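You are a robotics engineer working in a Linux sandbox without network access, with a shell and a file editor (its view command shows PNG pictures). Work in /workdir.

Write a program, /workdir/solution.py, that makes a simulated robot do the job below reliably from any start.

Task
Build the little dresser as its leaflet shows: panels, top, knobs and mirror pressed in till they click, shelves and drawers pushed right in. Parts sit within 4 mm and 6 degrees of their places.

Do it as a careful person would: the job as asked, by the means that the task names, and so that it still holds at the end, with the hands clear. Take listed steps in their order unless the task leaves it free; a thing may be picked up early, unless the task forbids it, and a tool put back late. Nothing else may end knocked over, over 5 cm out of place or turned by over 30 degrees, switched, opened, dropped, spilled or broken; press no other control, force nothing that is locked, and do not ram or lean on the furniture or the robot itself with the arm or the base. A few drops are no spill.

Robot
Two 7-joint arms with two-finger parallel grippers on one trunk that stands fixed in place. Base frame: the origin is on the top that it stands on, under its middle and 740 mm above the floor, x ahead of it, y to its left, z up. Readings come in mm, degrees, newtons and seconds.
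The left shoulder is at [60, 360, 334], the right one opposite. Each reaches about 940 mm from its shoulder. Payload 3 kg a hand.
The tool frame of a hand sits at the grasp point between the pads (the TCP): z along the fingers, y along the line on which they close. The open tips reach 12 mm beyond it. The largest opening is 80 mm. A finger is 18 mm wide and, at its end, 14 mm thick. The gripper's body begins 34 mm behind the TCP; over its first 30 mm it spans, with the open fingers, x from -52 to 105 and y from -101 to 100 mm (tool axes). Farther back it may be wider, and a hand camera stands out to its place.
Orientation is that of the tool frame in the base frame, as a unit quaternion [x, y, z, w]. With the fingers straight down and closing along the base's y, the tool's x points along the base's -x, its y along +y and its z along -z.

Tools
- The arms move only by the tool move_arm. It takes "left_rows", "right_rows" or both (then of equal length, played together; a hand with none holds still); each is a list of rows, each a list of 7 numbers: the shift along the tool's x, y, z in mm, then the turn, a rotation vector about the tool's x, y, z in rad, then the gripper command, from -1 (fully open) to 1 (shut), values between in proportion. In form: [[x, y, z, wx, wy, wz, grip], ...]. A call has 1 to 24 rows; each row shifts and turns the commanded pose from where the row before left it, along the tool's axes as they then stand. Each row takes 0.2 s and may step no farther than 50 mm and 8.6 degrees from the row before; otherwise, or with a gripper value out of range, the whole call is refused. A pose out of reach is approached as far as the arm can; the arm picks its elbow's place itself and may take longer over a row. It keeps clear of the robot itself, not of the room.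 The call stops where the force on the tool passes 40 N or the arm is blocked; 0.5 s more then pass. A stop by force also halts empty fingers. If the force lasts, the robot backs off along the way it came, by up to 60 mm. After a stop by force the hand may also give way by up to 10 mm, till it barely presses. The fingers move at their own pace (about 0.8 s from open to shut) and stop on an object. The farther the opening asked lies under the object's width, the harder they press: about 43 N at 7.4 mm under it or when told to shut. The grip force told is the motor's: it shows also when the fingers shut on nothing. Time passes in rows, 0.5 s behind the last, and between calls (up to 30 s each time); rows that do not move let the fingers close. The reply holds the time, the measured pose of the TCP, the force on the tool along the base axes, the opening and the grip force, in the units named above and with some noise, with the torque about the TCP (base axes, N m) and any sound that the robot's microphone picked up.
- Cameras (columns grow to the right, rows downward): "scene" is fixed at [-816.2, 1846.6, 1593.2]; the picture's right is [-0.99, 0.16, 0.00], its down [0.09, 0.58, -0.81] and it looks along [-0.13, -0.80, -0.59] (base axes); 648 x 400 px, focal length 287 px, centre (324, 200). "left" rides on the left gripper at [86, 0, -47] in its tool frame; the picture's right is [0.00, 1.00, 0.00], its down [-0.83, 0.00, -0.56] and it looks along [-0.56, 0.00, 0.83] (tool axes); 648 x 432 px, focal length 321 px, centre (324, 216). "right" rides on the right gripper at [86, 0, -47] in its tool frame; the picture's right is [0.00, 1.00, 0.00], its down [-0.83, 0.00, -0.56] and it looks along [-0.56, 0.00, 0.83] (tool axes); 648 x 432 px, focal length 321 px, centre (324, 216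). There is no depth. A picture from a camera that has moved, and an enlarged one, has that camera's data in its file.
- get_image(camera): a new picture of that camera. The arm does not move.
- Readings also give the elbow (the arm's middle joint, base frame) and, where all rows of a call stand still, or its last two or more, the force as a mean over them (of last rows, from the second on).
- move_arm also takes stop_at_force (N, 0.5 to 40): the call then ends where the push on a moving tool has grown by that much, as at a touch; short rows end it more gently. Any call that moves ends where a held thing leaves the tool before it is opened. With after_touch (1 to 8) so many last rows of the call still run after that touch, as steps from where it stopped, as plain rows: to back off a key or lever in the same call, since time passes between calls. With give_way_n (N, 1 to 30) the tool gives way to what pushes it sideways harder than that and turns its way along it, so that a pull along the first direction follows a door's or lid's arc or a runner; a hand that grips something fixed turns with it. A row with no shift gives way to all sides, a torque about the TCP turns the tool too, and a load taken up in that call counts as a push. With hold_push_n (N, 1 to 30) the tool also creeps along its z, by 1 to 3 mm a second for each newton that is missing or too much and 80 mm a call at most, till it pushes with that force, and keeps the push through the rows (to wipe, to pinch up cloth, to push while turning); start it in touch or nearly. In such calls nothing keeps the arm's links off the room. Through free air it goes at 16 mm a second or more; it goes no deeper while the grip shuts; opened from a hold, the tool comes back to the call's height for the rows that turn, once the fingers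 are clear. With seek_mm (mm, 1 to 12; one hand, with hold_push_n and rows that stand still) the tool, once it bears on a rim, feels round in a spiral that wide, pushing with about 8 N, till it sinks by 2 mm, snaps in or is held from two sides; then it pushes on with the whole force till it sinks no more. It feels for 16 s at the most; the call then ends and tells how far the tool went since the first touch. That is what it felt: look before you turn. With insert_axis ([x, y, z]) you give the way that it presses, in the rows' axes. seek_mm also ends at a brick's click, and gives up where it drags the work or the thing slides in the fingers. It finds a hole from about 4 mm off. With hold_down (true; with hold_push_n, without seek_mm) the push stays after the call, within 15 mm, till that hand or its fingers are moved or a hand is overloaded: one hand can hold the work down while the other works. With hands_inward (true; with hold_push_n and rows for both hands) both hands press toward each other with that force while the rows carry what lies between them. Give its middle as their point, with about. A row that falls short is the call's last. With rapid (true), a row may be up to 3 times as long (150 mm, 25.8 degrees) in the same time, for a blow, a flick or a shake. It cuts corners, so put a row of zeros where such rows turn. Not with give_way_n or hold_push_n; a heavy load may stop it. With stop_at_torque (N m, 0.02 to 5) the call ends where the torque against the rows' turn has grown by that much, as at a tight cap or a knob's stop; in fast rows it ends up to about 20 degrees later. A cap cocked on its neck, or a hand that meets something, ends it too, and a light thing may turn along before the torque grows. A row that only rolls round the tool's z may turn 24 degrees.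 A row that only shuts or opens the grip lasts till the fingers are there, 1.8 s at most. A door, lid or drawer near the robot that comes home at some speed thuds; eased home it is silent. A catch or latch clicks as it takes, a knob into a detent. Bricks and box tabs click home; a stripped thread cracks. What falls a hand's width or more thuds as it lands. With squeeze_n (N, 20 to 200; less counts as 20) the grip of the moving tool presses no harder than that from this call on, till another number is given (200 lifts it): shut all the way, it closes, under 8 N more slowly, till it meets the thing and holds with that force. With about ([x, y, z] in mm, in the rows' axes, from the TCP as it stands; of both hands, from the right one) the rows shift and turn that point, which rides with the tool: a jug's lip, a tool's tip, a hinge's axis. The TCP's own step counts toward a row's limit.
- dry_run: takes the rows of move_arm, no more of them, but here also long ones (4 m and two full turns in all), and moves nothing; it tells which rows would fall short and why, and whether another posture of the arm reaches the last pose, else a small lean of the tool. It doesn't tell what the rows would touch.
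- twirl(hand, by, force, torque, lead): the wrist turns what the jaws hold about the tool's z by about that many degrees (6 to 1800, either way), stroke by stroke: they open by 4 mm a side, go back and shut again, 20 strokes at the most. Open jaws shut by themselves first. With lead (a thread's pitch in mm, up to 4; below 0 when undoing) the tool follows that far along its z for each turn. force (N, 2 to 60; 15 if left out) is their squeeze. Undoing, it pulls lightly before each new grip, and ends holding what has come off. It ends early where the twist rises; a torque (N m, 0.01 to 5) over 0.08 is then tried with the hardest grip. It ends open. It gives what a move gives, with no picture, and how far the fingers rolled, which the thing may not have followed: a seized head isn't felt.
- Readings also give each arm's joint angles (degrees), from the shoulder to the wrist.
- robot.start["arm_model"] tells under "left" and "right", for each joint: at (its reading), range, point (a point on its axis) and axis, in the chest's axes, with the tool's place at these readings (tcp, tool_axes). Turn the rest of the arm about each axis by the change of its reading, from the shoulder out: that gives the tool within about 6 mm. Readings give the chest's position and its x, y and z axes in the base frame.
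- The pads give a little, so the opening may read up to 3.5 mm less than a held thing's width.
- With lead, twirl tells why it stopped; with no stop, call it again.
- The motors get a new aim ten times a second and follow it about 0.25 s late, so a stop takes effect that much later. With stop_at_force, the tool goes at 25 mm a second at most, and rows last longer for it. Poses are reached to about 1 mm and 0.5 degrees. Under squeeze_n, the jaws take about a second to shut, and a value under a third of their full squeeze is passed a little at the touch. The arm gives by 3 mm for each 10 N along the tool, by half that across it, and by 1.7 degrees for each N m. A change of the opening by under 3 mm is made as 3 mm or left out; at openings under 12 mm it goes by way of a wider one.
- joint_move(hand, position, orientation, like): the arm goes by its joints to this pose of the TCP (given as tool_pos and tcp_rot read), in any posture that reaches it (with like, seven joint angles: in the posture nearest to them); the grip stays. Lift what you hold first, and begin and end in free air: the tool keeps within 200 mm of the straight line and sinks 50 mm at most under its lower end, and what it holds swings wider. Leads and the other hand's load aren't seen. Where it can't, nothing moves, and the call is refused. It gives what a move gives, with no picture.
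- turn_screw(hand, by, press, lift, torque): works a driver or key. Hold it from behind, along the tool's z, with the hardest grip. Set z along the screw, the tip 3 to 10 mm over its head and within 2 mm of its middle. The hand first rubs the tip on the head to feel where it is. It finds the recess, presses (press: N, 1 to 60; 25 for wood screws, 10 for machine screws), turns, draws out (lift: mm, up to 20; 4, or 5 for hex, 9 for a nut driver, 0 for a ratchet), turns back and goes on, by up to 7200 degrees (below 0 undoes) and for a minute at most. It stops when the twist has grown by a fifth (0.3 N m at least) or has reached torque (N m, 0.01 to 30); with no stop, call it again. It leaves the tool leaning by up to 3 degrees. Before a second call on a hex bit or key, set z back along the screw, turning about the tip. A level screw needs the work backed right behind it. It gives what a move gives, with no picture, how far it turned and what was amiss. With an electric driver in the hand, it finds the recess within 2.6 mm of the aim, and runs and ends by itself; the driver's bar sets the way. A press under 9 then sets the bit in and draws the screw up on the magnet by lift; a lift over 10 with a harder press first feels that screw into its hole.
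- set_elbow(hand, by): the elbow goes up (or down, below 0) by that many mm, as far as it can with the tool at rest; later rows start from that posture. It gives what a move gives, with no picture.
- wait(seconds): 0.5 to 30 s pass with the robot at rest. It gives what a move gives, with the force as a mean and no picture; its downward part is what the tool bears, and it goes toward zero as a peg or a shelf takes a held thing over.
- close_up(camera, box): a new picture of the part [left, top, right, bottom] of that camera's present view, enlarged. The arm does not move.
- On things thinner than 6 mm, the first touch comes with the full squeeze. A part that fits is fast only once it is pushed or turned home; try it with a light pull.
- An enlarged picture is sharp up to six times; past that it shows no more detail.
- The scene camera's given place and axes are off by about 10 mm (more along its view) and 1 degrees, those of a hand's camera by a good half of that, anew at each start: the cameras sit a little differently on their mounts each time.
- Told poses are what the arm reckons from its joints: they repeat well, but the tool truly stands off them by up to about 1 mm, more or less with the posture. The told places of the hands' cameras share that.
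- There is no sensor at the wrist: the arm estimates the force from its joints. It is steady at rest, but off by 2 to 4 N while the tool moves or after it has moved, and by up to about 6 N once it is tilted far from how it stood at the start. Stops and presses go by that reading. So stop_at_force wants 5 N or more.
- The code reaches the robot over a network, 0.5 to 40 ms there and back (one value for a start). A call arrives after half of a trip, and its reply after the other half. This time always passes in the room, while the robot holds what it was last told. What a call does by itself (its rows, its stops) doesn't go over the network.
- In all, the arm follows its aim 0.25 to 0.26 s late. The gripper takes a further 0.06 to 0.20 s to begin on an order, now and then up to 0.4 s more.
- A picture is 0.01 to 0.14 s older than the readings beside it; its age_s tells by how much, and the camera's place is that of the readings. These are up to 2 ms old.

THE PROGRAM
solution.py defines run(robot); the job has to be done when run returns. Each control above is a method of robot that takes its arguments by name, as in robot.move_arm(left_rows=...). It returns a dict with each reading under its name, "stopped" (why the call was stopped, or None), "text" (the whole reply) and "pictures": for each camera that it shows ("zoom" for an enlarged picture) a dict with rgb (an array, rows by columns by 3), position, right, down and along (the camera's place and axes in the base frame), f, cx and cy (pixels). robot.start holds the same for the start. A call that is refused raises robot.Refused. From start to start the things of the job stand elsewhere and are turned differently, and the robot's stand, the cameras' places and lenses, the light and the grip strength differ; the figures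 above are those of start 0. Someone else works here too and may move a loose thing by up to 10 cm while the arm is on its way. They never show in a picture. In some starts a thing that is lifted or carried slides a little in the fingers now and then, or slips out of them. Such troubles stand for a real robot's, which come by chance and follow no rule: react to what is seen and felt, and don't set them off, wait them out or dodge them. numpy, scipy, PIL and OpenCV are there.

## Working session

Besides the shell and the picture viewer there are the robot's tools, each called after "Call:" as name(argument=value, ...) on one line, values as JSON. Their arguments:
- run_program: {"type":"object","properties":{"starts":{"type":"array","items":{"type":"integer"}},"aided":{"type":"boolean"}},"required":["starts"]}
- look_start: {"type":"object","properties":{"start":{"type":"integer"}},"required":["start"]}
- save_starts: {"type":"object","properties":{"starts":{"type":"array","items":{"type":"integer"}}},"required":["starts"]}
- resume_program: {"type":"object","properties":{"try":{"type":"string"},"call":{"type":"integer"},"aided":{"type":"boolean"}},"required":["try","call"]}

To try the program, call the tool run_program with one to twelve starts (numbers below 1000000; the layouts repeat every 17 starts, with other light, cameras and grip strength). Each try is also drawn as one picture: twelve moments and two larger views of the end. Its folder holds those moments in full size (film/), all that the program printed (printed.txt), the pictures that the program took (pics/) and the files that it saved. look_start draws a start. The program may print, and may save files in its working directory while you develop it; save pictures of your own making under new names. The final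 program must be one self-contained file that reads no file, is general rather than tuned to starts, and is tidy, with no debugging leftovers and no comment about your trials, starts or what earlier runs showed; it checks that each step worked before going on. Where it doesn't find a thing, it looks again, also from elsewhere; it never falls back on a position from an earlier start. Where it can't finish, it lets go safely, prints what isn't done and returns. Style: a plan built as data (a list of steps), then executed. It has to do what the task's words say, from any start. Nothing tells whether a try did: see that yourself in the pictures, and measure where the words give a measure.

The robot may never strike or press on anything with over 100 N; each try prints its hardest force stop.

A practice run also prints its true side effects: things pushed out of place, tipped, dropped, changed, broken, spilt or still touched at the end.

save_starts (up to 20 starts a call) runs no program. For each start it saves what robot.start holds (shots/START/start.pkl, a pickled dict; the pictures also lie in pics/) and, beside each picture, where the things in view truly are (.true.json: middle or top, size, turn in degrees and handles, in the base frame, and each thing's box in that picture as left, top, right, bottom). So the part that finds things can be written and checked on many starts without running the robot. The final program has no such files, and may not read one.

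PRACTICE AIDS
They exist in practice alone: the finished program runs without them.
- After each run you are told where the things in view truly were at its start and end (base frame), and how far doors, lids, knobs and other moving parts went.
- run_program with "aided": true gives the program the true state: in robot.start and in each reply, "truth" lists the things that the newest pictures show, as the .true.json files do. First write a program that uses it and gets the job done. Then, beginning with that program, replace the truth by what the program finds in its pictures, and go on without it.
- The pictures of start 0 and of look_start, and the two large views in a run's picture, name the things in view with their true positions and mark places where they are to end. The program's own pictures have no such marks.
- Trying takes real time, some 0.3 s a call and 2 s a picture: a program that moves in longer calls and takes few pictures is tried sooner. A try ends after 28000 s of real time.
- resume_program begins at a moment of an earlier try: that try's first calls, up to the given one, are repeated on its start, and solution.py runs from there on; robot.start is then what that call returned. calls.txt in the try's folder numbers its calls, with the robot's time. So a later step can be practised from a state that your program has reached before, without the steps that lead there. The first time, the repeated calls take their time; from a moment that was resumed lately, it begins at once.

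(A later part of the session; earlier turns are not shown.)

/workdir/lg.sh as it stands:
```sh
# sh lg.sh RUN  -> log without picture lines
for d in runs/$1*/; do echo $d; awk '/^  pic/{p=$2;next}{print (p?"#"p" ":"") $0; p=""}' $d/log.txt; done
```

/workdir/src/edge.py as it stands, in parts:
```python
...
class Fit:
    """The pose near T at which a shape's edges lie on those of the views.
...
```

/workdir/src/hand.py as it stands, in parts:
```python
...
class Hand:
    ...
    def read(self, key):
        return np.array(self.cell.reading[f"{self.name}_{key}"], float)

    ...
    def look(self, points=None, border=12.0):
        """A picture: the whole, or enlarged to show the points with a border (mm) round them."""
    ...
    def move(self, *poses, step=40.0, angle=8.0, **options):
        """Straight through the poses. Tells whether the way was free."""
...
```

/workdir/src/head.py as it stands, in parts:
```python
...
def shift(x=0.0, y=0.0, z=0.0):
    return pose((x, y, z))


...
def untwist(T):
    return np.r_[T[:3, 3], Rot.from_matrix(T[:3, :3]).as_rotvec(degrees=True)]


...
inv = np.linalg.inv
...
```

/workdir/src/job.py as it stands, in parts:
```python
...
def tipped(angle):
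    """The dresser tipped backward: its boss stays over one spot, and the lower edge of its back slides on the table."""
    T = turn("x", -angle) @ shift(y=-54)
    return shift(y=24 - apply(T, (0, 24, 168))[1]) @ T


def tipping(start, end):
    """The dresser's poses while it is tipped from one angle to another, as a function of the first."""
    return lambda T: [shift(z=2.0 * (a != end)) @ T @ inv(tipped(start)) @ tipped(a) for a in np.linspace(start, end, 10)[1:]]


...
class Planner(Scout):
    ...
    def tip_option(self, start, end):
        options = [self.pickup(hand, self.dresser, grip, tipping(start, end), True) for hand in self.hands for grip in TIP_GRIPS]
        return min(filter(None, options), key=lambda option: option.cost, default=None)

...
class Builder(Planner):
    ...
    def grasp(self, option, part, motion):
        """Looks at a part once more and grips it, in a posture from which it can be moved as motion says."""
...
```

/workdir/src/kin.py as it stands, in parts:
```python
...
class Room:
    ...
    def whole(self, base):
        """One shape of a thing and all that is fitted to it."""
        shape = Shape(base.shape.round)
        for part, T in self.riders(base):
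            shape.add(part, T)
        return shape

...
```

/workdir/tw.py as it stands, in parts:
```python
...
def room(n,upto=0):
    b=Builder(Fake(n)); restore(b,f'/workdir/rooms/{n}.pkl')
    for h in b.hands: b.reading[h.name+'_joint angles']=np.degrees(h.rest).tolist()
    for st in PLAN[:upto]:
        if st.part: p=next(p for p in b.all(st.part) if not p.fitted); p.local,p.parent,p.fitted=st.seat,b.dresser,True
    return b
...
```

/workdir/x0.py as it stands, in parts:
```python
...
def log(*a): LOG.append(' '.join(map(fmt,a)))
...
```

```bash
cd /workdir && sed -n 260,297p src/job.py; cat src/hand.py
```

```text
        return any(self.placing(pick, part, spot) for pick in picks for spot in self.seats(name, seat))

    def next_move(self, part, seat):
        """The option that seats a part or, failing that, brings it a step nearer to that."""
        seating = lambda enough=1: self.transfer(part, self.seats(part.name, seat), enough)
        raising = lambda enough=1: self.transfer(part, self.stages(part, STANDING_DRAWER, seating), enough)
        aslant = lambda: any(self.picks(part, [grip for grip in self.grips_of(part) if 0.5 < -grip.T[2, 2] < 0.9]))
        if part.name == "drawer":
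            return seating(99) or raising(2) or self.transfer(part, self.stages(part, LYING_DRAWER, aslant), 2)
        rest = {"top": HERE, "knob": LYING_KNOB}.get(part.name)
        return seating(99) or rest is not None and self.transfer(part, self.stages(part, rest, seating), 1)

    def clearings(self, part, seat):
        """(option, thing) for moving a thing that keeps the hands from a part or from its seat."""
        if part.parent in self.hands or self.room.tall:
            return
        block, takeable = self.all("knob block")[0], lambda: any(self.picks(part, self.grips_of(part)))
        if apart(part.T, block.T) < 150 and not takeable():
            places = [self.homes.get(block, block.T) @ shift(x, y) for x, y in ((-36, 0), (36, 0), (-25, -25), (25, 25), (-25, 25), (25, -25))]
            bare = lambda: self.room.gap(placed([block.T], skin_balls([(KNOB_BLOCK, HERE)], 8)), self.room.bodies([block]), lift=50)[0] > 2
            spots = [Spot(T, None, 0, lambda T=T: self.holds_with(block, T, lambda: bare() and takeable())) for T in places]
            yield self.transfer(block, spots, 1), block
        if self.dresser.T[2, 2] > 0.9:
            seating = lambda: self.transfer(part, self.seats(part.name, seat), 1)
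            yield self.transfer(self.dresser, itertools.islice(self.stages(self.dresser, HERE, seating), 20), 1), self.dresser


# ---------------------------------------------------------------- building

class Builder(Planner):
    """Carries the steps out."""

    # -- taking and setting down

    def grasp(self, option, part, motion):
        """Looks at a part once more and grips it, in a posture from which it can be moved as motion says."""
        hand, grip = option.hand, option.grip
        self.failures.append((part, id(grip)))


# ---------------------------------------------------------------- moving a hand

def skin_balls(bodies, spacing, radius=0.0):
    points = np.vstack([np.empty((0, 3))] + [apply(T, shape.skin(spacing)) for shape, T in bodies])
    points = points[np.unique(np.rint(1.5 * points / spacing), axis=0, return_index=True)[1]] if radius else points
    return np.c_[points, np.full(len(points), radius)]


class Hand:
    """One arm with its gripper and its camera."""

    def __init__(self, cell, name):
        self.cell, self.robot, self.room, self.name = cell, cell.robot, cell.room, name
        start = cell.reading
        self.arm = Arm(start["arm_model"][name], start["chest position"], start["chest axes"])
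        self.aim, self.opening, self.mount = self.T, 80.0, np.eye(4)
        self.rest = np.radians([0, -50, 0, 115, 0, 110, 0])
        self.rng = np.random.default_rng(1)
        picture = start["pictures"].get(name) or self.robot.get_image(camera=name)["pictures"][name]
        self.lens = View(picture, told_pose(picture))
        self.camera, self.tint = inv(self.T) @ self.lens.told, None

    def read(self, key):
        return np.array(self.cell.reading[f"{self.name}_{key}"], float)

    @property
    def T(self):
        return pose(self.read("tool_pos"), Rot.from_quat(self.read("tcp_rot")).as_matrix())

    @property
    def q(self):
        return np.radians(self.read("joint angles"))

    @property
    def width(self):
        return float(self.read("grip_width"))

    @property
    def held(self):
        return next((thing for thing in self.room.things if thing.parent is self), None)

    @property
    def other(self):
        return next(hand for hand in self.cell.hands if hand is not self)

    # -- pictures

    def look(self, points=None, border=12.0):
        """A picture: the whole, or enlarged to show the points with a border (mm) round them."""
        size, eye, zoom = self.lens.size, self.T @ self.camera @ self.mount, 1.0
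        if points is not None:
            pixels = self.lens.project(points, eye)
            pad = border * self.lens.f / np.linalg.norm(points - eye[:3, 3], axis=1).min()
            low, high = np.clip([pixels.min(0) - pad, pixels.max(0) + pad], 0, size)
            zoom = min(6.0, (size / np.maximum(high - low, 1)).min())
        if zoom < 1.15:
            picture = self.robot.get_image(camera=self.name)["pictures"][self.name]
        else:
            extent = np.ceil(size[1] / zoom / 2) * np.array([2 * size[0] / size[1], 2])
            corner = np.clip((low + high - extent) // 2, 0, size - extent)
            picture = self.robot.close_up(camera=self.name, box=np.r_[corner, corner + extent].astype(int).tolist())["pictures"]["zoom"]
        told = told_pose(picture)
        told[:3, 3] = self.T[:3, 3] - told[:3, :3] @ inv(self.camera)[:3, 3]
        fingers = [(FINGER, self.T @ turn("z", a) @ shift(y=self.width / 2)) for a in (0, 180)]
        return View(picture, told, self.mount, fingers, self.tint)

    def overlook(self, x, y, height):
        """Brings the camera over a place on the table, looking down. Tells whether it could."""
        options = []
        for yaw, aside in itertools.product((90, 270, 0, 180), (0, 0.25)):
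            eye = shift(x, y) @ turn("z", yaw) @ turn("x", 180 + np.degrees(aside)) @ shift(z=-height)
            T = eye @ inv(self.camera)
            if len(options) < 2 and self.fits([T, T], self.opening, load=self.room.riders(self), margin=25) > 0:
                options += [(cost + 8 * aside + (yaw % 180 == 0), q, T) for cost, q in self.postures([T], self.room.riders(self))[:1]]
        if options:
            cost, q, T = min(options, key=lambda option: option[0])
            self.enter([T], [(cost, q)])
        return bool(options)

    # -- straight moves

    def rows(self, poses):
        steps = [inv(A) @ B for A, B in zip([self.aim] + poses, poses)]
        return [[*step[:3, 3].tolist(), *Rot.from_matrix(step[:3, :3]).as_rotvec().tolist(), 1 - self.opening / 40] for step in steps]

    def move(self, *poses, step=40.0, angle=8.0, **options):
        """Straight through the poses. Tells whether the way was free."""
        poses = trace([self.aim, *poses], step, angle)[1:]
        for k in range(0, len(poses), 24):
            reply = self.cell.call("move_arm", **{self.name + "_rows": self.rows(poses[k:k + 24])}, **options)
            self.aim = self.T if reply["stopped"] else poses[k:k + 24][-1]
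            if reply["stopped"]:
                return False
        return True

    def glide(self, *poses, **options):
        """A move that has to get through."""
        if not self.move(*poses, **options) or np.linalg.norm((self.T - poses[-1])[:3, 3]) > 8:
            self.aim = self.T
            raise Trouble(f"the {self.name} hand did not get where it should")

    def can_follow(self, poses):
        return "every row is in reach" in self.robot.dry_run(**{self.name + "_rows": self.rows(poses)})["text"]

    def settle(self, goal, tip=np.eye(4), tolerance=0.3):
        """Corrects the aim till the frame tip, which rides on the tool, reads as it should."""
        for _ in range(5):
            error = untwist(inv(self.T @ tip) @ goal @ tip)
            if np.abs(error).max() < tolerance:
                break
            self.move(self.aim @ tip @ twist(error) @ inv(tip), step=6)

    def open(self, opening, **options):
        self.opening = float(np.clip(opening, 0, 80))
        self.move(self.aim, **options)

    # -- clearance

    def body(self, q, load):
        """The balls round the arm, from the upper arm out, and those round the hand and its load."""
        T, *links = self.arm.links(q)
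        return *links, placed(T, ROUGH_BALLS), placed(T, load)

    def elbow_room(self, q, load, neighbour):
        """For postures q, the least gap between the arm's own parts, and to the balls neighbour."""
        upper, lower, wrist, hand, load = self.body(q, load)
        end = np.concatenate([wrist, hand, load], 1)
        arm, fixed = np.concatenate([upper[:, 2:], lower, wrist, hand], 1), np.vstack([MAST, self.other.arm.column])
        gaps = [ball_gap(np.concatenate([wrist, hand], 1), self.arm.column), ball_gap(end, upper), ball_gap(lower, self.arm.column) + 15,
                ball_gap(np.concatenate([hand[:, :-3], load], 1), lower) + 10, ball_gap(arm, fixed) - 12,
                ball_gap(load, np.vstack([fixed, self.arm.column])) + 20, ball_gap(np.concatenate([arm, load], 1), neighbour) - 30]
        return np.min(gaps, 0)

    def neighbour(self, q=None):
        other = self.other
        balls = other.body((other.q if q is None else q)[None], skin_balls(self.room.riders(other), 40, 15))
        return np.concatenate(balls, 1)[0]

    def fits(self, poses, opening, near=(), load=(), skip=(), margin=2.0):
        """What the hand and its load have to spare along the poses: they may come right up to the things near, and keep margin from others."""
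        poses = trace(poses, 12, 5)
        balls = placed(poses, np.vstack([HAND_BALLS, finger_balls(opening)]))
        far = self.room.bodies([self, *near, *skip])
        close = [(t.shape, t.T) for t in self.room.things if any(t.rides_on(n) for n in near) and not any(t.rides_on(s) for s in skip)]
        spare = min(self.room.gap(balls, far, lift=margin - 1).min() - margin, self.room.gap(balls, close, False).min() + 0.5)
        if len(load) and spare > 0:
            spare = min(spare, self.room.gap(placed(poses, skin_balls(load, 15)), far, lift=60).min() - margin / 2)
        return spare

    def follow(self, ways, seeds, load=(), skip=(), beside=None):
        """For ways (n, k, 4, 4): which of them the arm can follow from which first postures, and at what cost."""
        arm, which = self.arm, np.repeat(np.arange(len(ways)), seeds)
        q = self.rng.uniform(arm.lo, arm.hi, (len(which), 7))
        q[:, 0] = np.arctan2(*(ways[which, -1, :2, 3] - arm.points[0, :2]).T[::-1]) * arm.axes[0, 2] + self.rng.uniform(-1.3, 1.3, len(q))
        q[0] = self.q
        q, good = arm.solve(ways[which, -1], q, 28, 0.3)
        kept = np.flatnonzero(good)[np.unique(np.c_[which, np.rint(q / 0.2)][good], axis=0, return_index=True)[1]]
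        which, way = which[kept], q[kept, None]
        for k in range(ways.shape[1])[-2::-1]:
            if len(which):
                q, good = arm.solve(ways[which, k], way[:, 0], 6)
                good &= (np.abs(q - way[:, 0]).max(1) < 0.6) & (arm.slack(q) > 4)
                which, way = which[good], np.concatenate([q[:, None], way], 1)[good]
        if not len(which):
            return []
        bodies, load = self.room.bodies([self, *skip]), skin_balls(load, 40, 10)
        neighbour = self.neighbour(self.other.rest if beside is None else beside)
        spare = [np.minimum(self.room.gap(np.concatenate(arm.links(q)[2:], 1), bodies) - 8, self.elbow_room(q, load, neighbour) - 10)
                 for q in np.array_split(way.reshape(-1, 7), 1 + way.size // 3000)]
        spare, slack, first = np.concatenate(spare).reshape(len(way), -1).min(1), arm.slack(way).min(1), way[:, 0]
        cost = 20 / (spare.clip(0, 30) + 8) + 20 / slack.clip(1, 30) + 0.15 * np.abs(first - self.q).sum(1) + 0.3 * np.abs(first[:, 2])
        return [(which[k], cost[k], first[k]) for k in np.argsort(cost) if spare[k] > 0 and slack[k] > 4]

    def postures(self, poses, load=(), skip=(), beside=None):
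        """(cost, posture) for those postures at the first pose from which the arm can follow the others, best first."""
        return [(cost, q) for _, cost, q in self.follow(np.array([trace(poses, 40, 10)]), 48, load, skip, beside)]

    def screen(self, places, way, opening, skip):
        """For a way of the tool, given in each of the frames places: the cost of following it, or infinity."""
        ways, costs = places[:, None] @ np.array(way), np.full(len(places), np.inf)
        balls, bodies, kept = np.vstack([HAND_BALLS, finger_balls(opening)[::3]]), self.room.bodies([self, *skip]), np.arange(len(places))
        kept = kept[(np.linalg.norm(ways[:, :, :3, 3] - 300 * ways[:, :, :3, 2] - self.arm.points[0], axis=2) < 800).all(1)]
        for k in np.argsort(ways[0, :, 2, 3]):
            kept = np.concatenate([some[self.room.gap(placed(ways[some, k], balls), bodies, lift=5) > 3] for some in np.array_split(kept, 8)])
        for k, cost, _ in self.follow(ways[kept], 4, skip=skip)[::-1] if len(kept) else []:
            costs[kept[k]] = cost
        return costs

    # -- moves by the joints

    def route(self, goal, margin):
        """Postures that lead to goal, with straight and free lines in joint space between them."""
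        arm, ends = self.arm, np.array([self.q, goal])
        load, bodies, neighbour = skin_balls(self.room.riders(self), 30, 8), self.room.bodies([self]), self.neighbour()

        def clearance(q):
            balls = np.concatenate(self.body(q, load)[1:], 1)
            spare = np.minimum(self.room.gap(balls, bodies), self.elbow_room(q, load, neighbour))
            if self.held and self.held.name == "plinth":
                spare = np.minimum(spare, 1000 * ((arm.chain(q)[0] @ self.held.local)[:, 2, 2] - 0.88))
            return spare

        def free(a, b):
            q = np.linspace(a, b, 2 + int(np.abs(b - a).max() / 0.035))
            eased = at_ends - 3 + 60 * np.abs(q[:, None] - ends).max(2)
            return (clearance(q) >= np.minimum(margin, eased.min(1))).all()

        at_ends, T = clearance(ends), arm.chain(ends)[0]
        if free(*ends):
            return ends
        raised = [arm.solve(shift(z=z) @ T, ends)[0] for z in (60, 140, 250)]
        blends = self.rng.uniform(size=(400, 7))
        blends = blends * raised[2][0] + (1 - blends) * raised[2][1] + self.rng.normal(size=(400, 7)) * self.rng.uniform(0.1, 1, (400, 1))
        nodes = np.vstack(raised + [blends.clip(arm.lo + 0.15, arm.hi - 0.15)])
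        nodes = np.vstack([ends, nodes[(clearance(nodes) > margin) & (arm.slack(nodes) > 5)][:70]])
        length = np.linalg.norm((nodes[:, None] - nodes) * (2, 2, 1.5, 1.5, 0.7, 0.7, 0.4), axis=2) ** 1.2 + 0.5
        checked = set()
        for _ in range(250):
            distance, before = dijkstra(length, indices=1, return_predecessors=True)
            if not np.isfinite(distance[0]):
                break
            path = [0]
            while path[-1] != 1:
                path.append(before[path[-1]])
            for a, b in zip(path, path[1:]):
                if (a, b) not in checked and not free(nodes[a], nodes[b]):
                    length[a, b] = length[b, a] = 0
                    break
                checked.add((a, b))
            else:
                return nodes[path]
        return None

    def travel(self, goal):
        """Through free air to a posture, in hops so short that the robot takes them straight."""
        for margin in (30, 30, 18, 18):
            route = self.route(goal, margin)
            if route is not None and all(self.hop(q) for a, b in zip(route, route[1:]) for q in
                                         np.linspace(a, b, 2 + int(np.abs(b - a) @ (1, 1, 1, 1, 0.5, 0.5, 0.1) / 1.3))[1:]):
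                return
            self.other.park()
        raise Trouble(f"the {self.name} arm found no free way")

    def hop(self, q):
        """To a posture nearby: by the joints or, where the robot will not do that, by rows along the same way."""
        poses = list(self.arm.chain(np.linspace(self.q, q, 9))[0][1:])
        try:
            reply = self.cell.call("joint_move", hand=self.name, position=poses[-1][:3, 3].tolist(),
                                   orientation=Rot.from_matrix(poses[-1][:3, :3]).as_quat().tolist(), like=np.degrees(q).tolist())
            self.aim = self.T if reply["stopped"] else poses[-1]
        except self.robot.Refused:
            if not self.can_follow(poses):
                return False
            self.glide(*poses)
            return np.abs(self.q - q).max() < 0.4
        if reply["stopped"]:
            raise Trouble(f"the {self.name} arm was stopped on its way")
        return True

    def park(self):
        if np.abs(self.q - self.rest)[:6].max() > 0.3 and not self.cell.parking:
            self.cell.parking = True
            try:
                self.travel(np.r_[self.rest[:6], self.q[6]])
            finally:
                self.cell.parking = False

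    def enter(self, poses, postures=None, **conditions):
        """Goes to the first of the poses, in a posture from which the robot will follow the others."""
        if postures is None:
            postures = self.postures(poses, self.room.riders(self), **conditions)
        for _, q in postures[:3]:
            if ball_gap(np.concatenate(self.body(q[None], np.empty((0, 4))), 1), self.neighbour())[0] < 150 and "beside" not in conditions:
                self.other.park()
            self.travel(q)
            self.move(poses[0])
            if len(poses) < 2 or self.can_follow(poses[1:]):
                return
        raise Trouble(f"the {self.name} arm does not reach")


class Cell:
    """The robot with its two hands, its latest readings, and the room."""

    def __init__(self, robot):
        self.robot, self.reading, self.room, self.parking, self.sounds = robot, robot.start, Room(), False, []
        self.hands = [Hand(self, name) for name in ("left", "right")]

    def call(self, control, **arguments):
        self.reading = getattr(self.robot, control)(**arguments)
        self.sounds += [line for line in self.reading["text"].splitlines() if line.startswith("heard")]
        return self.reading
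```

```bash
cd /workdir && cat src/head.py src/main.py; cat x0.py e1.py rs.sh mk.sh; tail -22 runs/030_start8/calls.txt | cut -c1-260
```

```text
import itertools
from collections import namedtuple
from contextlib import contextmanager, suppress

import cv2
import numpy as np
from scipy import ndimage
from scipy.optimize import least_squares
from scipy.sparse.csgraph import dijkstra
from scipy.spatial.transform import Rotation as Rot


# ---------------------------------------------------------------- geometry

def unit(v):
    v = np.asarray(v, float)
    return v / np.linalg.norm(v, axis=-1, keepdims=True)


def pose(p=(0, 0, 0), R=np.eye(3)):
    T = np.eye(4)
    T[:3, :3], T[:3, 3] = R, p
    return T


def shift(x=0.0, y=0.0, z=0.0):
    return pose((x, y, z))


def turn(axis, degrees):
    return pose(R=Rot.from_euler(axis, degrees, degrees=True).as_matrix())


def twist(v):
    """The pose of a shift (mm) and a rotation vector (degrees)."""
    return pose(v[:3], Rot.from_rotvec(v[3:6], degrees=True).as_matrix())


def untwist(T):
    return np.r_[T[:3, 3], Rot.from_matrix(T[:3, :3]).as_rotvec(degrees=True)]


def apply(T, points):
    return np.asarray(points, float) @ T[:3, :3].T + T[:3, 3]


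inv = np.linalg.inv
HERE, DOWN = np.eye(4), turn("y", 180)


def level(T):
    """The place on the table under a frame, headed like its x axis."""
    return shift(*T[:2, 3]) @ turn("z", np.degrees(np.arctan2(T[1, 0], T[0, 0])))


def apart(A, B):
    return np.linalg.norm((A - B)[:3, 3])


def between(A, B, step=30.0, angle=8.0):
    """The poses after A up to B, in even steps of at most step mm and angle degrees."""
    spin = Rot.from_matrix(A[:3, :3].T @ B[:3, :3]).as_rotvec()
    d = B[:3, 3] - A[:3, 3]
    n = int(max(1, np.ceil(np.linalg.norm(d) / step), np.ceil(np.degrees(np.linalg.norm(spin)) / angle)))
    return [pose(A[:3, 3] + d * k / n, A[:3, :3] @ Rot.from_rotvec(spin * k / n).as_matrix()) for k in range(1, n + 1)]


def trace(poses, step=30.0, angle=8.0):
    """A polyline of poses, filled in."""
    return [poses[0]] + [T for A, B in zip(poses, poses[1:]) for T in between(A, B, step, angle)]


def carried(Ts, points):
    """The points as they lie in each of the frames Ts."""
    Ts = np.asarray(Ts)
    return points @ Ts[:, :3, :3].transpose(0, 2, 1) + Ts[:, None, :3, 3]


class Trouble(Exception):
    """Something did not go as planned."""


class Cramped(Trouble):
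    """There is no room for what has to be done."""


def run(robot):
    builder = Builder(robot)
    for k, step in enumerate(PLAN):
        if not builder.attempt(step):
            builder.give_up()
            print("Not done:", "; ".join(step.words for step in PLAN[k:]))
            return
    print("The dresser is built.")
# ---- experiment helpers
import pickle,time
np.set_printoptions(precision=2,suppress=True,linewidth=200)
def st(h,tag=''):
    l=h.cell.reading
    extra=[x for x in l['text'].split('\n') if not any(x.startswith(p) for p in('left','right','chest','head','clock','stops so'))]
    print(tag,l['clock'],h.T[:3,3],'F',h.read('ft_force'),'M',h.read('moment'),'w',h.width,[e[:60] for e in extra])
def keep(v,tag): pickle.dump({k:x for k,x in v.__dict__.items() if k not in('tone','blinds')}|{'blinds':[(s.boxes,T) for s,T in v.blinds]},open(tag+'.pkl','wb')); return v
CAMERA=pose((86,0,-47),np.array([[0,1,0],[-0.8265,0,-0.563],[-0.563,0,0.8265]]).T)
def watch(h,target,dist,az,el):
    a,e=np.radians([az,el]); al=np.array([np.cos(a)*np.cos(e),np.sin(a)*np.cos(e),-np.sin(e)]); rt=np.array([np.sin(a),-np.cos(a),0])
    o=[]
    for roll in (0,90,180,270):
        T=pose(np.array(target)-dist*al,np.array([rt,np.cross(al,rt),al]).T)@turn('z',roll)@inv(CAMERA); T[:3,:3]=Rot.from_matrix(T[:3,:3]).as_matrix()
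        if h.fits([T,T],h.opening,margin=20)>0: o+=[(c+(roll>0),q,T) for c,q in h.postures([T],beside=h.other.q)[:1]]
    if not o: print('cannot watch'); return False
    c,q,T=min(o,key=lambda x:x[0]); h.enter([T],[(c,q)],beside=1); return True
_call=Cell.call
def _c(s,control,**kw):
    try: return _call(s,control,**kw)
    except s.robot.Refused as e:
        print('REFUSED',control,str(e)[:200],{k:np.round(v,2).tolist() if k!='hand' else v for k,v in kw.items() if 'rows' not in k},[np.round(np.degrees(h.q)).tolist() for h in s.hands]); raise
Cell.call=_c
def fmt(x):
    if isinstance(x,(float,np.floating)): return f'{x:.2f}'
    if isinstance(x,np.ndarray): return '['+' '.join(f'{v:.1f}' for v in x.ravel())+']'
    return str(x)
LOG=[]
def log(*a): LOG.append(' '.join(map(fmt,a)))
NPIC=[0]; _look=Hand.look
def _l(s,*a,**k):
    v=_look(s,*a,**k); NPIC[0]+=1; v.model=[(t.name,t.T) for t in s.room.things[2:]]; keep(v,f'v{NPIC[0]:03d}'); log('  pic',NPIC[0]); return v
Hand.look=_l
def dump(b,f):
    ts=b.room.things; ix=lambda p:None if p is None else p.name if isinstance(p,Hand) else ts.index(p)
    pickle.dump(dict(things=[(t.name,t.local,ix(t.parent),t.fitted) for t in ts],remote=b.room.remote,hands=[(h.mount,h.tint,h.camera,h.opening,h.aim) for h in b.hands],clock=b.reading['clock'],reading={k:v for k,v in b.reading.items() if k not in('pictures','truth')}),open(f,'wb'))
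def restore(b,f):
    d=pickle.load(open(f,'rb')); b.room.remote=d['remote'] if 'remote' in d else 150.*(d['clutter'][...,0]<=0); b.room.assume(True)
    for n,T,p,fi in d['things'][2:]: b.add(n,T).fitted=fi
    for t,(n,T,p,fi) in zip(b.room.things,d['things']): t.parent=None if p is None else b.room.things[p] if isinstance(p,int) else b.hands[p=='right']
    b.dresser=b.all('plinth')[0]
    for h,x in zip(b.hands,d['hands']): h.mount,h.tint,h.camera,h.opening,h.aim=x
    return d
import os,json,traceback,signal
def _alarm(*a): raise RuntimeError('too slow')
def run(robot):
    cfg=json.load(open('/workdir/cfg.json')); b=Builder(robot); first=0; k=-1
    if robot.start['clock']>1: first=cfg['step']; restore(b,cfg['state'])
    try:
        for k,step in list(enumerate(PLAN))[first:cfg.get('last',99)+1]:
            try: signal.signal(signal.SIGALRM,_alarm); signal.alarm(900)
            except ValueError: pass
            t=time.process_time(); log('==',k,step.words); ok=b.attempt(step); dump(b,f'state{k+1}.pkl'); log('done',k,ok,'clock',b.reading['clock'],'cpu',time.process_time()-t); flush()
            if not ok: print('FAILED',k); break
        if os.path.exists('/workdir/exp.py'): exec(open('/workdir/exp.py').read(),globals()|{'b':b})
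    except Trouble as e: log('TROUBLE',e); print('TROUBLE',k,e)
    except Exception: print(traceback.format_exc()[-900:])
    try: signal.alarm(0)
    except ValueError: pass
    flush()
def flush(): open('log.txt','w').write('\n'.join(LOG))
# sh rs.sh RUN STEP LAST -> writes cfg.json, prints call number
d=$(ls -d /workdir/runs/$1*/ | head -1)
python3 - "$d" $2 $3 <<'P'
import sys,json,pickle
d,k,last=sys.argv[1],int(sys.argv[2]),int(sys.argv[3])
st=pickle.load(open(d+f'state{k}.pkl','rb')); json.dump(dict(step=k,last=last,state=d+f'state{k}.pkl'),open('/workdir/cfg.json','w'))
L=[l.split() for l in open(d+'calls.txt') if l.strip() and l.split()[0].isdigit()]
print(d.split('/')[-2],st['clock'],[l for l in L if abs(float(l[1])-st['clock'])<0.06])
P
sh mk.sh
cat src/head.py src/kit.py src/kin.py src/edge.py src/see.py src/hand.py src/stock.py $(ls src/job.py 2>/dev/null) x0.py e1.py > solution.py; python3 -c "import ast;ast.parse(open(\"solution.py\").read())"
240 245.0 s move_arm
241 250.4 s joint_move
242 252.7 s joint_move
243 254.5 s joint_move
244 256.2 s joint_move
245 256.9 s move_arm
246 256.9 s dry_run
247 258.2 s move_arm
248 258.2 s get_image
249 259.2 s move_arm
250 259.9 s move_arm
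251 260.6 s move_arm
252 261.3 s move_arm
253 263.0 s move_arm
254 264.7 s move_arm
255 267.9 s move_arm
256 269.6 s move_arm
257 271.2 s move_arm
258 272.8 s move_arm
259 274.2 s move_arm
260 276.0 s move_arm
261 278.4 s move_arm
```

```bash
cd /workdir && cat src/kin.py; ls runs/030_start8 runs/030_start8/film | head -80 | tr '\n' ' '; cat exp_tip.txt
```

```text
# ---------------------------------------------------------------- arms, and the room round them

class Arm:
    """Kinematics of one arm, from the screw axes that the robot tells."""

    def __init__(self, model, chest_pos, chest_axes):
        A, o = np.array(chest_axes, float).T, np.array(chest_pos, float)
        self.at = np.radians(model["at"])
        self.lo, self.hi = np.radians(model["range"]).T
        self.points = np.array(model["point"]) @ A.T + o
        self.axes = unit(np.array(model["axis"]) @ A.T)
        self.home = pose(A @ model["tcp"] + o, Rot.from_matrix(A @ np.array(model["tool_axes"]).T).as_matrix())
        self.K = np.array([np.cross(np.eye(3), a) for a in self.axes])
        self.KK = self.K @ self.K
        self.forearm = np.sign(self.axes[4] @ (self.points[4] - self.points[3]))
        x, y, z = self.points[0]
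        self.column = np.array([[x - 30, y, 30, 105]] + [[x, y, h, 70] for h in np.linspace(120, z - 50, 4)])

    def chain(self, q):
        """For postures q (n, 7): the tool poses, and the points and axes of the joints."""
        n = len(q)
        R, t = np.tile(np.eye(3), (n, 1, 1)), np.zeros((n, 3))
        points, axes = np.empty((n, 7, 3)), np.empty((n, 7, 3))
        s, c = np.sin(q - self.at), 1 - np.cos(q - self.at)
        for j in range(7):
            points[:, j], axes[:, j] = R @ self.points[j] + t, R @ self.axes[j]
            R = R @ (np.eye(3) + s[:, j, None, None] * self.K[j] + c[:, j, None, None] * self.KK[j])
            t = points[:, j] - R @ self.points[j]
        T = np.tile(np.eye(4), (n, 1, 1))
        T[:, :3, :3], T[:, :3, 3] = R @ self.home[:3, :3], R @ self.home[:3, 3] + t
        return T, points, axes

    def solve(self, goal, q, steps=30, centre=0.0):
        """Damped least squares from the postures q to the poses goal; centre pulls off the joint limits."""
        q = np.array(q, float)
        mid, half = (self.hi + self.lo) / 2, (self.hi - self.lo) / 2
        for i in range(steps + 1):
            T, points, axes = self.chain(q)
            turn = Rot.from_matrix(goal[..., :3, :3] @ T[:, :3, :3].transpose(0, 2, 1)).as_rotvec()
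            err = np.hstack([(goal[..., :3, 3] - T[:, :3, 3]) / 300, turn])
            size = np.linalg.norm(err, axis=1, keepdims=True)
            if i == steps or (not centre and size.max() < 1e-3):
                return q, size[:, 0] < 4e-3
            J = np.concatenate([np.cross(axes, T[:, None, :3, 3] - points) / 300, axes], 2)
            inverse = np.linalg.solve(J.transpose(0, 2, 1) @ J + (1e-3 + 0.02 * size[..., None]) * np.eye(6), J.transpose(0, 2, 1))
            dq = (err[:, None] @ inverse)[:, 0]
            if centre and i < steps - 5:
                pull = -centre * ((q - mid) / half) ** 7
                dq += pull - (pull[:, None] @ J @ inverse)[:, 0]
            dq /= np.maximum(1, np.abs(dq).max(1, keepdims=True) / 0.5)
            q = np.clip(q + dq, self.lo, self.hi)

    def slack(self, q):
        """Degrees left to the nearest joint limit."""
        return np.degrees(np.minimum(q - self.lo, self.hi - q).min(-1))

    def links(self, q):
        """The tool poses, and balls (x, y, z, radius) round the upper arm, the forearm and the wrist."""
        T, p, a = self.chain(q)
        shoulder, elbow, wrist, fore = p[:, 0], p[:, 3], p[:, 4], self.forearm * a[:, 4]
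        tool = lambda back: T[:, :3, 3] - back * T[:, :3, 2]
        upper = [(shoulder + k * a[:, 1], 68) for k in (-60, 60)] + [(shoulder + k * (p[:, 2] - shoulder), 65) for k in (0.35, 0.6, 0.85)]
        lower = [(elbow + k * a[:, 3], 66) for k in (-55, 55)] + [(wrist - 280 * fore, 64), (wrist - 200 * fore, 64)]
        lower += [(wrist - k * fore + side * a[:, 5], 40) for k in (140, 75) for side in (-72, 72)]
        end = [(wrist + k * a[:, 5], 54) for k in (-72, 0, 72)] + [((wrist + tool(207)) / 2, 52), (tool(190), 50), (tool(240), 50)]
        return T, *(np.stack([np.c_[c, np.full(len(c), r)] for c, r in balls], 1) for balls in (upper, lower, end))


def finger_balls(opening):
    """Balls (x, y, z, radius) round the two fingers, in the tool's frame."""
    one = [(x, y, z, 3.5) for x in (-6.5, -2, 2, 6.5) for y in (3, 7, 11.5) for z in (9.5, 5, 0, -5) if abs(x) > 3 or y > 10 or z > 9]
    one += [(x, y, z, 6) for x in (-5, 5) for y, z in ((12, -10), (15, -16), (19, -23), (21, -30), (7, -29))]
    return np.array([(x, sign * (y + opening / 2), z, r) for x, y, z, r in one for sign in (-1, 1)])


HAND_BALLS = np.array(
    [(x, y, -43, 12) for x in (-11, 11) for y in np.linspace(-92, 92, 15)]
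    + [(0, y, z, r) for y in np.linspace(-78, 78, 7) for z, r in ((-62, 28), (-86, 30))]
    + [(-42, y, z, 14) for y in (-14, 0, 14) for z in (-49, -66)]
    + [(x, y, z, 13) for x, z in ((93, -53), (100, -63), (84, -58), (90, -70)) for y in (-5, 5)]
    + [(x, 0, -60 - 0.42 * (90 - x), 11) for x in (45, 58, 71)]
    + [(0, 0, -125, 49), (0, 0, -155, 49), (44, 44, -118, 32), (44, -44, -118, 32), (0, 75, -110, 28), (0, -75, -110, 28)])


ROUGH_BALLS = np.array([(0, y, -8, 22) for y in (-40, -14, 14, 40)] + [(0, y, -64, 38) for y in (-74, -25, 25, 74)]
                       + [(-38, 0, -58, 27), (90, 0, -61, 24), (55, 0, -75, 22), (0, 0, -135, 52), (20, 50, -118, 48), (20, -50, -118, 48)])
MAST = np.array([(-90, 0, z, 45) for z in range(40, 850, 60)] + [(-90, 0, 880, 90)])


def placed(Ts, balls):
    return np.concatenate([carried(Ts, balls[:, :3]), np.tile(balls[:, 3:], (len(Ts), 1, 1))], 2)


def ball_gap(a, b):
    """For each set of balls in a, the least distance to the balls b."""
    d = np.linalg.norm(a[..., :, None, :3] - b[..., None, :, :3], axis=-1) - a[..., :, None, 3] - b[..., None, :, 3]
    return d.min((-1, -2), initial=np.inf)


class Thing:
    """Something on the table. With a parent (another thing, or a hand) it rides along with that."""

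    def __init__(self, name, shape, T=None, parent=None):
        self.name, self.shape, self.local, self.parent = name, shape, T, parent
        self.fitted = False

    @property
    def T(self):
        return self.local if self.parent is None else self.parent.T @ self.local

    @property
    def root(self):
        return self.parent.root if isinstance(self.parent, Thing) else self

    def rides_on(self, other):
        return other is self or other is self.parent or isinstance(self.parent, Thing) and self.parent.rides_on(other)

    def put(self, T, parent=None):
        self.local, self.parent = T if parent is None else inv(parent.T) @ T, parent


class Room:
    """What the arms have to keep clear of: the table, known things, and a distance field of unknown clutter."""

    CORNER, CELL, CELLS = np.array([0.0, -750, 0]), 5.0, (156, 400, 40)

    def __init__(self):
        self.things = [Thing("wall", Shape().solid((770, 900), span(2000), (0, 2000)), np.eye(4)),
                       Thing("side wall", Shape().solid(span(2000), (-200, 0), (0, 2000)), shift(y=-610))]
        self.clutter, self.remote, self.tall = np.full(self.CELLS, 200.0), np.zeros(self.CELLS[:2]), True

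    def chart_clutter(self, views, kit):
        """Notes how far from the kit's places all lies that is neither bare table nor a known thing. Specks among the kit are sheen."""
        chart = Chart(views, self.CORNER[:2], (self.CORNER + self.CELL * np.array(self.CELLS))[:2], self.CELL, self.bodies()[2:])
        covered = ndimage.binary_opening(np.maximum(chart.footprints("wood", (0,)), chart.footprints("wood", (10,))) < 0.1, np.ones((2, 2)))
        remote = np.min([np.hypot(chart.x - x, chart.y - y) for x, y in kit], 0)
        bulky = ndimage.binary_dilation(ndimage.binary_opening(covered, np.ones((9, 9))), iterations=7)
        self.remote = remote * (covered & (bulky | (remote > 135)))
        self.assume(True)

    def assume(self, tall):
        """Takes the clutter to be the taller the farther it is from the kit; near the kit either tall or low."""
        self.tall = tall
        height = np.clip(0.42 * self.remote - 40 * (not tall), 70 if tall else 33, 180) * (self.remote > 0)
        self.clutter = ndimage.distance_transform_edt(height[..., None] <= self.CELL * np.arange(self.CELLS[2]), self.CELL) - self.CELL

    def bodies(self, skip=()):
        """(shape, pose) of all things that do not ride on one of skip."""
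        return [(t.shape, t.T) for t in self.things if not any(t.rides_on(s) for s in skip)]

    def riders(self, base):
        """(shape, pose in the frame of base) of all that rides on base, a thing or a hand."""
        back = inv(base.T)
        return [(t.shape, back @ t.T) for t in self.things if t.rides_on(base)]

    def corners(self, base):
        """The corners of the box round a thing and what is fitted to it."""
        boxes = self.whole(base).boxes
        return apply(base.T, list(itertools.product(*zip(boxes[:, 0].min(0), boxes[:, 1].max(0)))))

    def whole(self, base):
        """One shape of a thing and all that is fitted to it."""
        shape = Shape(base.shape.round)
        for part, T in self.riders(base):
            shape.add(part, T)
        return shape

    def ground(self, skip):
        """A function that tells, for points on the table, how far they lie from what stands on it."""
        x, y = np.meshgrid(*[self.CORNER[k] + self.CELL * np.arange(self.CELLS[k]) for k in (0, 1)], indexing="ij")
        spare = self.gap(np.stack([x, y, 0 * x + 8, 0 * x], -1).reshape(-1, 1, 4), self.bodies(skip), lift=50).reshape(x.shape)
        return lambda points: ndimage.map_coordinates(spare, np.moveaxis((points - self.CORNER)[..., :2] / self.CELL, -1, 0), order=1, cval=-1)

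    def gap(self, balls, bodies, floor=True, lift=0.0):
        """For each set of balls (n, m, 4), the least distance to the bodies, the clutter and the table (taken lift lower)."""
        centres, radii = balls[..., :3], balls[..., 3]
        least = np.full(radii.shape, 45.0)
        if floor:
            cell = np.rint((centres - self.CORNER) / self.CELL).astype(int)
            kept = np.clip(cell, 0, np.array(self.CELLS) - 1)
            beyond = self.CELL * np.linalg.norm(cell - kept, axis=-1)
            least = np.minimum(least, np.minimum(centres[..., 2] + lift, np.hypot(self.clutter[tuple(np.moveaxis(kept, -1, 0))], beyond)) - radii)
        for shape, T in bodies:
            local = (centres - T[:3, 3]) @ T[:3, :3]
            outside = np.maximum(shape.boxes[:, 0].min(0) - local, local - shape.boxes[:, 1].max(0)).max(-1) - radii
            near = outside < least
            if near.any():
                d = np.maximum(shape.boxes[:, 0] - local[near][:, None], local[near][:, None] - shape.boxes[:, 1])
                d = np.linalg.norm(np.maximum(d, 0), axis=2) + np.minimum(d.max(2), 0)
                least[near] = np.minimum(least[near], d.min(1) - radii[near])
        return least.min(-1, initial=45.0)
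runs/030_start8: calls.txt film film.png log.txt pics printed.txt solution.py state1.pkl state2.pkl state3.pkl state4.pkl state5.pkl state6.pkl state7.pkl v001.pkl v002.pkl v003.pkl v004.pkl v005.pkl v006.pkl v007.pkl v008.pkl v009.pkl v010.pkl v011.pkl v012.pkl v013.pkl v014.pkl v015.pkl v016.pkl v017.pkl v018.pkl v019.pkl v020.pkl v021.pkl v022.pkl v023.pkl v024.pkl v025.pkl v026.pkl v027.pkl v028.pkl v029.pkl v030.pkl v031.pkl v032.pkl v033.pkl v034.pkl v035.pkl v036.pkl v037.pkl v038.pkl v039.pkl v040.pkl v041.pkl v042.pkl v043.pkl  runs/030_start8/film: 00_0s.png 01_18s.png 02_38s.png 03_55s.png 04_73s.png 05_96s.png 06_120s.png 07_144s.png 08_169s.png 09_199s.png 10_234s.png 11_278s.png d=b.dresser
b.bring(d,lambda:[Spot(shift(350,60)@turn('z',90))],1); dump(b,'state_x.pkl'); log('clock',b.reading['clock'])
G=shift(0,24,168)@turn('x',50)@DOWN@turn('z',-90); grip=Grip(G,46,62,0,0)
bo=lambda a:apply(tipped(a),(0,24,168))[1]
def motion(T): return [shift(z=14)@T@shift(y=24-bo(a))@tipped(a) for a in np.linspace(0,90,7)]
opt=[b.pickup(h,d,grip,motion,True) for h in b.hands]; log([o and o.cost for o in opt]); opt=min(filter(None,opt),key=lambda o:o.cost); h=opt.hand
h.open(62); h.enter(b.pick_way(d,grip,motion),opt.postures); b.measure(d,[h.look(b.room.corners(d),20)]); T=d.T
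h.glide(T@G@shift(z=-28)); h.settle(T@G@shift(z=-28)); h.glide(h.aim@shift(z=28),step=5,stop_at_force=10); h.open(0); d.local,d.parent=inv(G),h
def see(tag):
    v=h.look(); f=Fit(b.room.whole(d),d.T,[v],(1,.3,1,.3,3,.3),(),inv(d.local)); d.put(f.T,h); log(tag,f.score,untwist(d.local@G),h.read('ft_force'),h.read('moment'),h.width,h.read('grip_force'))
see('grip')
for a,P in zip(np.linspace(0,90,7),motion(T)): h.glide(P@G,step=8,angle=4); see(a)
b.call('wait',seconds=5); see('wait')
for n in (35,28,20):
    h.move(h.aim,h.aim,squeeze_n=n); b.call('wait',seconds=2); see(n)
h.move(shift(z=-14)@h.aim,step=3,stop_at_force=10); see('down'); b.let_go(h,62)
```

View /workdir/runs/030_start8/film.png

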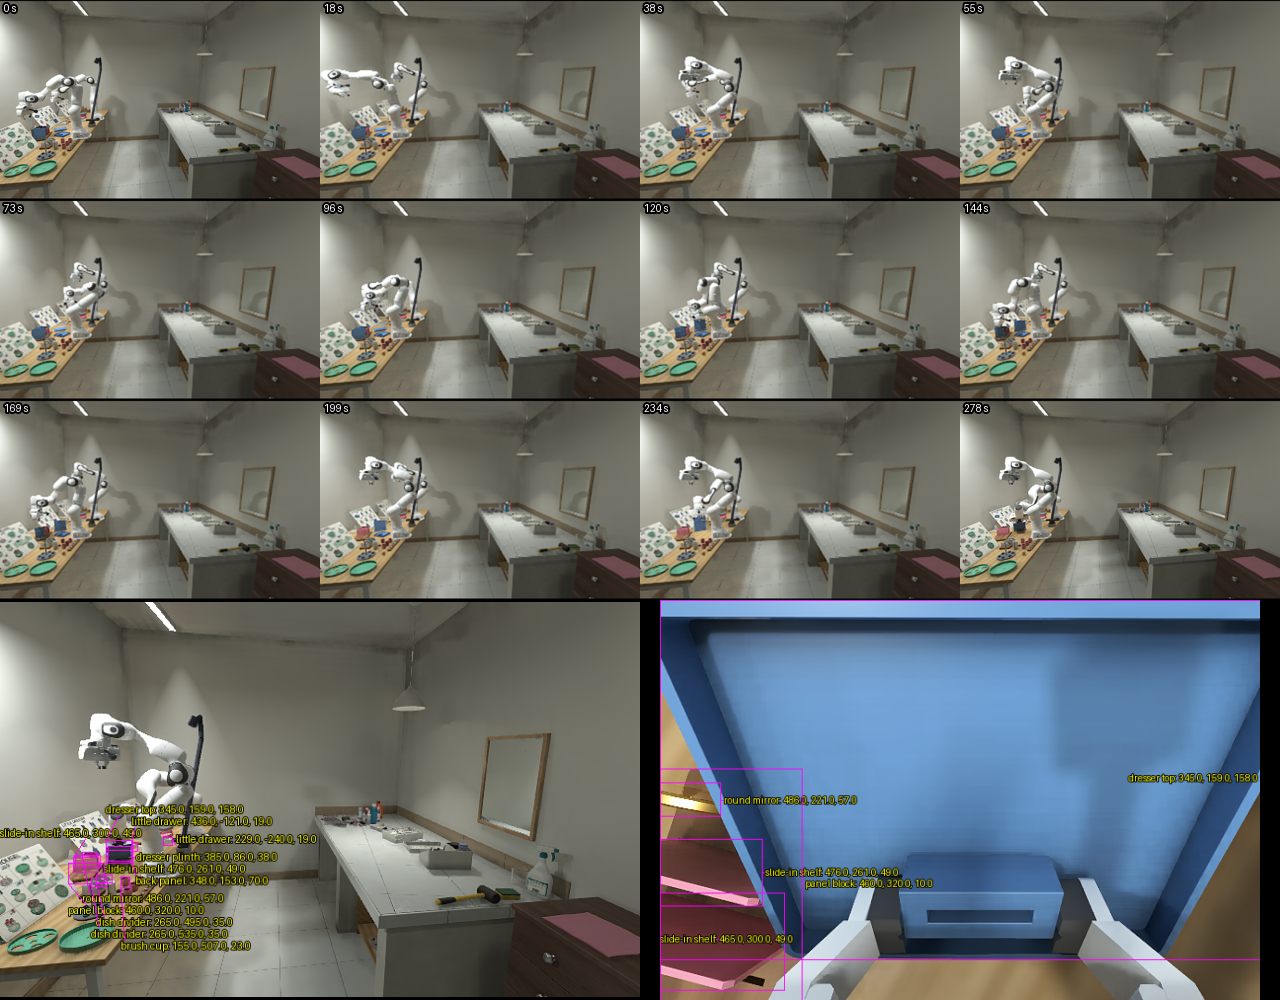

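```bash
cd /workdir && cat runs/030_start8/printed.txt | cut -c1-250 | tail -20; cat off.py | head -60
```

```text
lay it on its back: the right hand did not get where it should
lay it on its back: the right hand did not get where it should
lay it on its back: the right hand did not get where it should
lay it on its back: the right hand did not get where it should
lay it on its back: the right hand did not get where it should
lay it on its back: the right hand did not get where it should
lay it on its back: the right hand did not get where it should
FAILED 6
import pickle,time
exec(''.join(open(f'/workdir/src/{n}.py').read() for n in('head','kit','kin','edge','see','hand','stock','job'))+open('/workdir/x0.py').read()+open('/workdir/dbg.py').read())
class Fake:
    class Refused(Exception): pass
    def __init__(s,n): s.start=pickle.load(open(f'/workdir/shots/{n}/start.pkl','rb'))
exec(open('/workdir/tw.py').read())
```

```bash
cd /workdir && cat > exp.py <<'E'
d=b.dresser
opt=b.tip_option(0,90); b.grasp(opt,d,tipping(0,90)); h=opt.hand
T0=d.T; log('grip',untwist(opt.grip.T),np.degrees(h.q))
for a in range(0,50,4):
    P=shift(z=2)@T0@tipped(a)
    ok=h.move(P@inv(d.local),step=8,angle=5,stop_at_force=15)
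    log(a,ok,untwist(inv(P@inv(d.local))@h.T),'F',h.read('ft_force'),'M',h.read('moment'),np.degrees(h.q),b.reading['stopped'])
    if not ok: break
v=h.look(); f=Fit(b.room.whole(d),d.T,[v],(1,.3,1,.3,3,.3),(),inv(d.local)); log('fit',f.score,f.offset*f.spread)
E
sh rs.sh 030 6 5
```

```text
030_start8 245.0 [['240', '245.0', 's', 'move_arm']]
```

Call:
resume_program(try="030_start8", call=240)

```text
start 8: the program ran to its end; ended at 272 s after 29 calls; force stops 1, the hardest at 45 N; side effects: dr top is still touched; picture: runs/031_start8/film.png
truly, at the start (base frame, mm): dresser plinth middle [373.0, 94.0, 9.0], turned 28.0 degrees; slide-in shelf middle [465.0, 300.0, 49.0], turned 15.0 degrees; slide-in shelf middle [476.0, 261.0, 49.0], turned 15.0 degrees; little drawer middle [436.0, -121.0, 19.0], turned 177.0 degrees; little drawer middle [229.0, -240.0, 19.0], turned -157.0 degrees; back panel middle [434.0, 419.0, 80.0], turned 15.0 degrees; side panel middle [444.0, 380.0, 80.0], turned -75.0 degrees; side panel middle [455.0, 340.0, 80.0], turned -75.0 degrees; dresser top middle [262.0, 284.0, 14.0], turned -21.0 degrees; drawer knob middle [475.0, -296.0, 8.0], turned 109.0 degrees; round mirror middle [486.0, 221.0, 57.0], turned 15.0 degrees; dresser leaflet middle [628.0, -66.0, 133.0], turned -89.0 degrees; panel block middle [460.0, 320.0, 10.0], turned -75.0 degrees; knob block middle [430.0, -230.0, 9.0], turned -90.0 degrees; dish divider middle [265.0, 495.0, 35.0], turned -180.0 degrees; dish divider middle [265.0, 535.0, 35.0], turned -180.0 degrees
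truly, at the end (base frame, mm): dresser plinth middle [405.0, 41.0, 33.0], turned 29.0 degrees; slide-in shelf middle [465.0, 300.0, 49.0], turned 15.0 degrees; slide-in shelf middle [476.0, 261.0, 49.0], turned 15.0 degrees; little drawer middle [264.0, -89.0, 19.0], turned 149.0 degrees; little drawer middle [436.0, -121.0, 19.0], turned 177.0 degrees; little drawer middle [229.0, -240.0, 19.0], turned -157.0 degrees; back panel middle [371.0, 104.0, 75.0], turned 29.0 degrees; side panel middle [442.0, 95.0, 96.0], turned -151.0 degrees; side panel middle [339.0, 39.0, 96.0], turned -152.0 degrees; dresser top middle [373.0, 99.0, 162.0], turned 29.0 degrees; round mirror middle [486.0, 221.0, 57.0], turned 15.0 degrees; panel block middle [460.0, 320.0, 10.0], turned -75.0 degrees; dresser leaflet middle [628.0, -66.0, 133.0], turned -89.0 degrees; dish divider middle [265.0, 495.0, 35.0], turned -180.0 degrees; dish divider middle [265.0, 535.0, 35.0], turned -180.0 degrees
```

```bash
cd /workdir && sh lg.sh 031 | tail -20
```

```text
runs/031_start8/
#1 measure plinth 0.86 [0.2 0.5 0.1 0.0 -0.1 0.1] [0.1 0.2 0.2]
grip plinth right 45.60 [-0.4 0.3 0.2 0.1 -0.3 -0.1]
grip [0.0 23.0 169.0 -98.9 98.9 44.0] [31.2 16.3 18.2 129.4 72.2 42.2 -130.3]
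0 True [0.8 0.3 1.2 -0.0 -0.1 0.1] F [-0.7 0.8 -1.7] M [-0.2 -0.3 -0.0] [31.2 16.3 18.2 129.4 72.3 42.3 -130.3] None
4 True [0.6 -0.3 1.8 0.1 -0.2 -0.1] F [-0.7 1.1 -3.0] M [-0.1 -0.2 -0.1] [32.7 15.5 17.9 129.5 68.3 39.5 -126.0] None
8 True [0.1 0.5 1.1 0.1 -0.3 0.1] F [-1.2 -0.3 -4.7] M [0.2 -0.1 -0.1] [34.4 14.7 17.4 129.8 63.5 37.1 -120.9] None
12 True [0.9 -0.1 1.3 0.1 -0.2 0.1] F [-1.0 2.1 -3.1] M [-0.2 -0.0 -0.0] [36.1 14.3 16.7 129.9 57.9 34.8 -115.5] None
16 True [-0.2 0.7 1.0 0.1 -0.3 0.1] F [0.1 2.0 -3.0] M [-0.1 0.0 0.1] [38.0 14.0 15.8 130.0 52.0 33.2 -109.5] None
20 True [-0.1 0.4 1.9 0.1 -0.1 0.1] F [-0.8 1.2 -3.4] M [0.1 0.1 0.2] [40.0 14.1 14.5 129.9 45.5 31.7 -103.4] None
24 True [-0.3 0.1 1.3 -0.2 -0.4 0.2] F [1.6 2.1 -3.1] M [-0.0 0.2 0.2] [42.0 14.3 12.9 129.7 38.9 31.2 -97.2] None
28 True [-0.6 0.1 -0.7 -0.1 -0.7 0.1] F [-2.6 2.0 2.2] M [0.0 0.2 0.1] [44.2 14.3 11.2 129.6 32.4 30.7 -91.1] None
32 True [-2.5 0.0 -3.9 -0.1 -0.8 0.3] F [0.0 2.7 9.5] M [0.1 0.5 0.1] [46.7 14.4 9.1 129.1 25.3 31.3 -84.3] None
36 True [-4.7 -0.1 -7.8 -0.2 -0.7 0.2] F [-6.1 1.7 16.1] M [0.1 0.4 0.0] [49.4 14.8 6.9 128.1 18.4 32.4 -77.8] None
40 True [-7.3 -0.2 -11.9 -0.0 -0.8 0.2] F [-8.6 3.2 25.4] M [-0.0 0.4 -0.1] [52.1 15.3 4.7 127.0 12.0 33.9 -71.7] None
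44 True [-8.5 -1.0 -16.6 0.2 -0.9 0.1] F [-10.6 7.2 32.6] M [-0.2 0.5 -0.1] [54.7 16.1 2.7 125.7 6.2 35.6 -66.4] None
48 False [-10.4 -1.4 -23.7 0.0 -2.2 0.3] F [3.2 2.5 3.7] M [0.0 0.3 0.1] [56.4 16.8 1.7 124.2 2.3 37.6 -62.3] stopped in row 1 (right hand): the force on the tool passed its limit at 45 N (the readings are from after the stop); the commanded pose is now the measured one
#2 fit 0.10 [-0.5 0.0 -0.0 -0.0 -5.8 -0.1]
```

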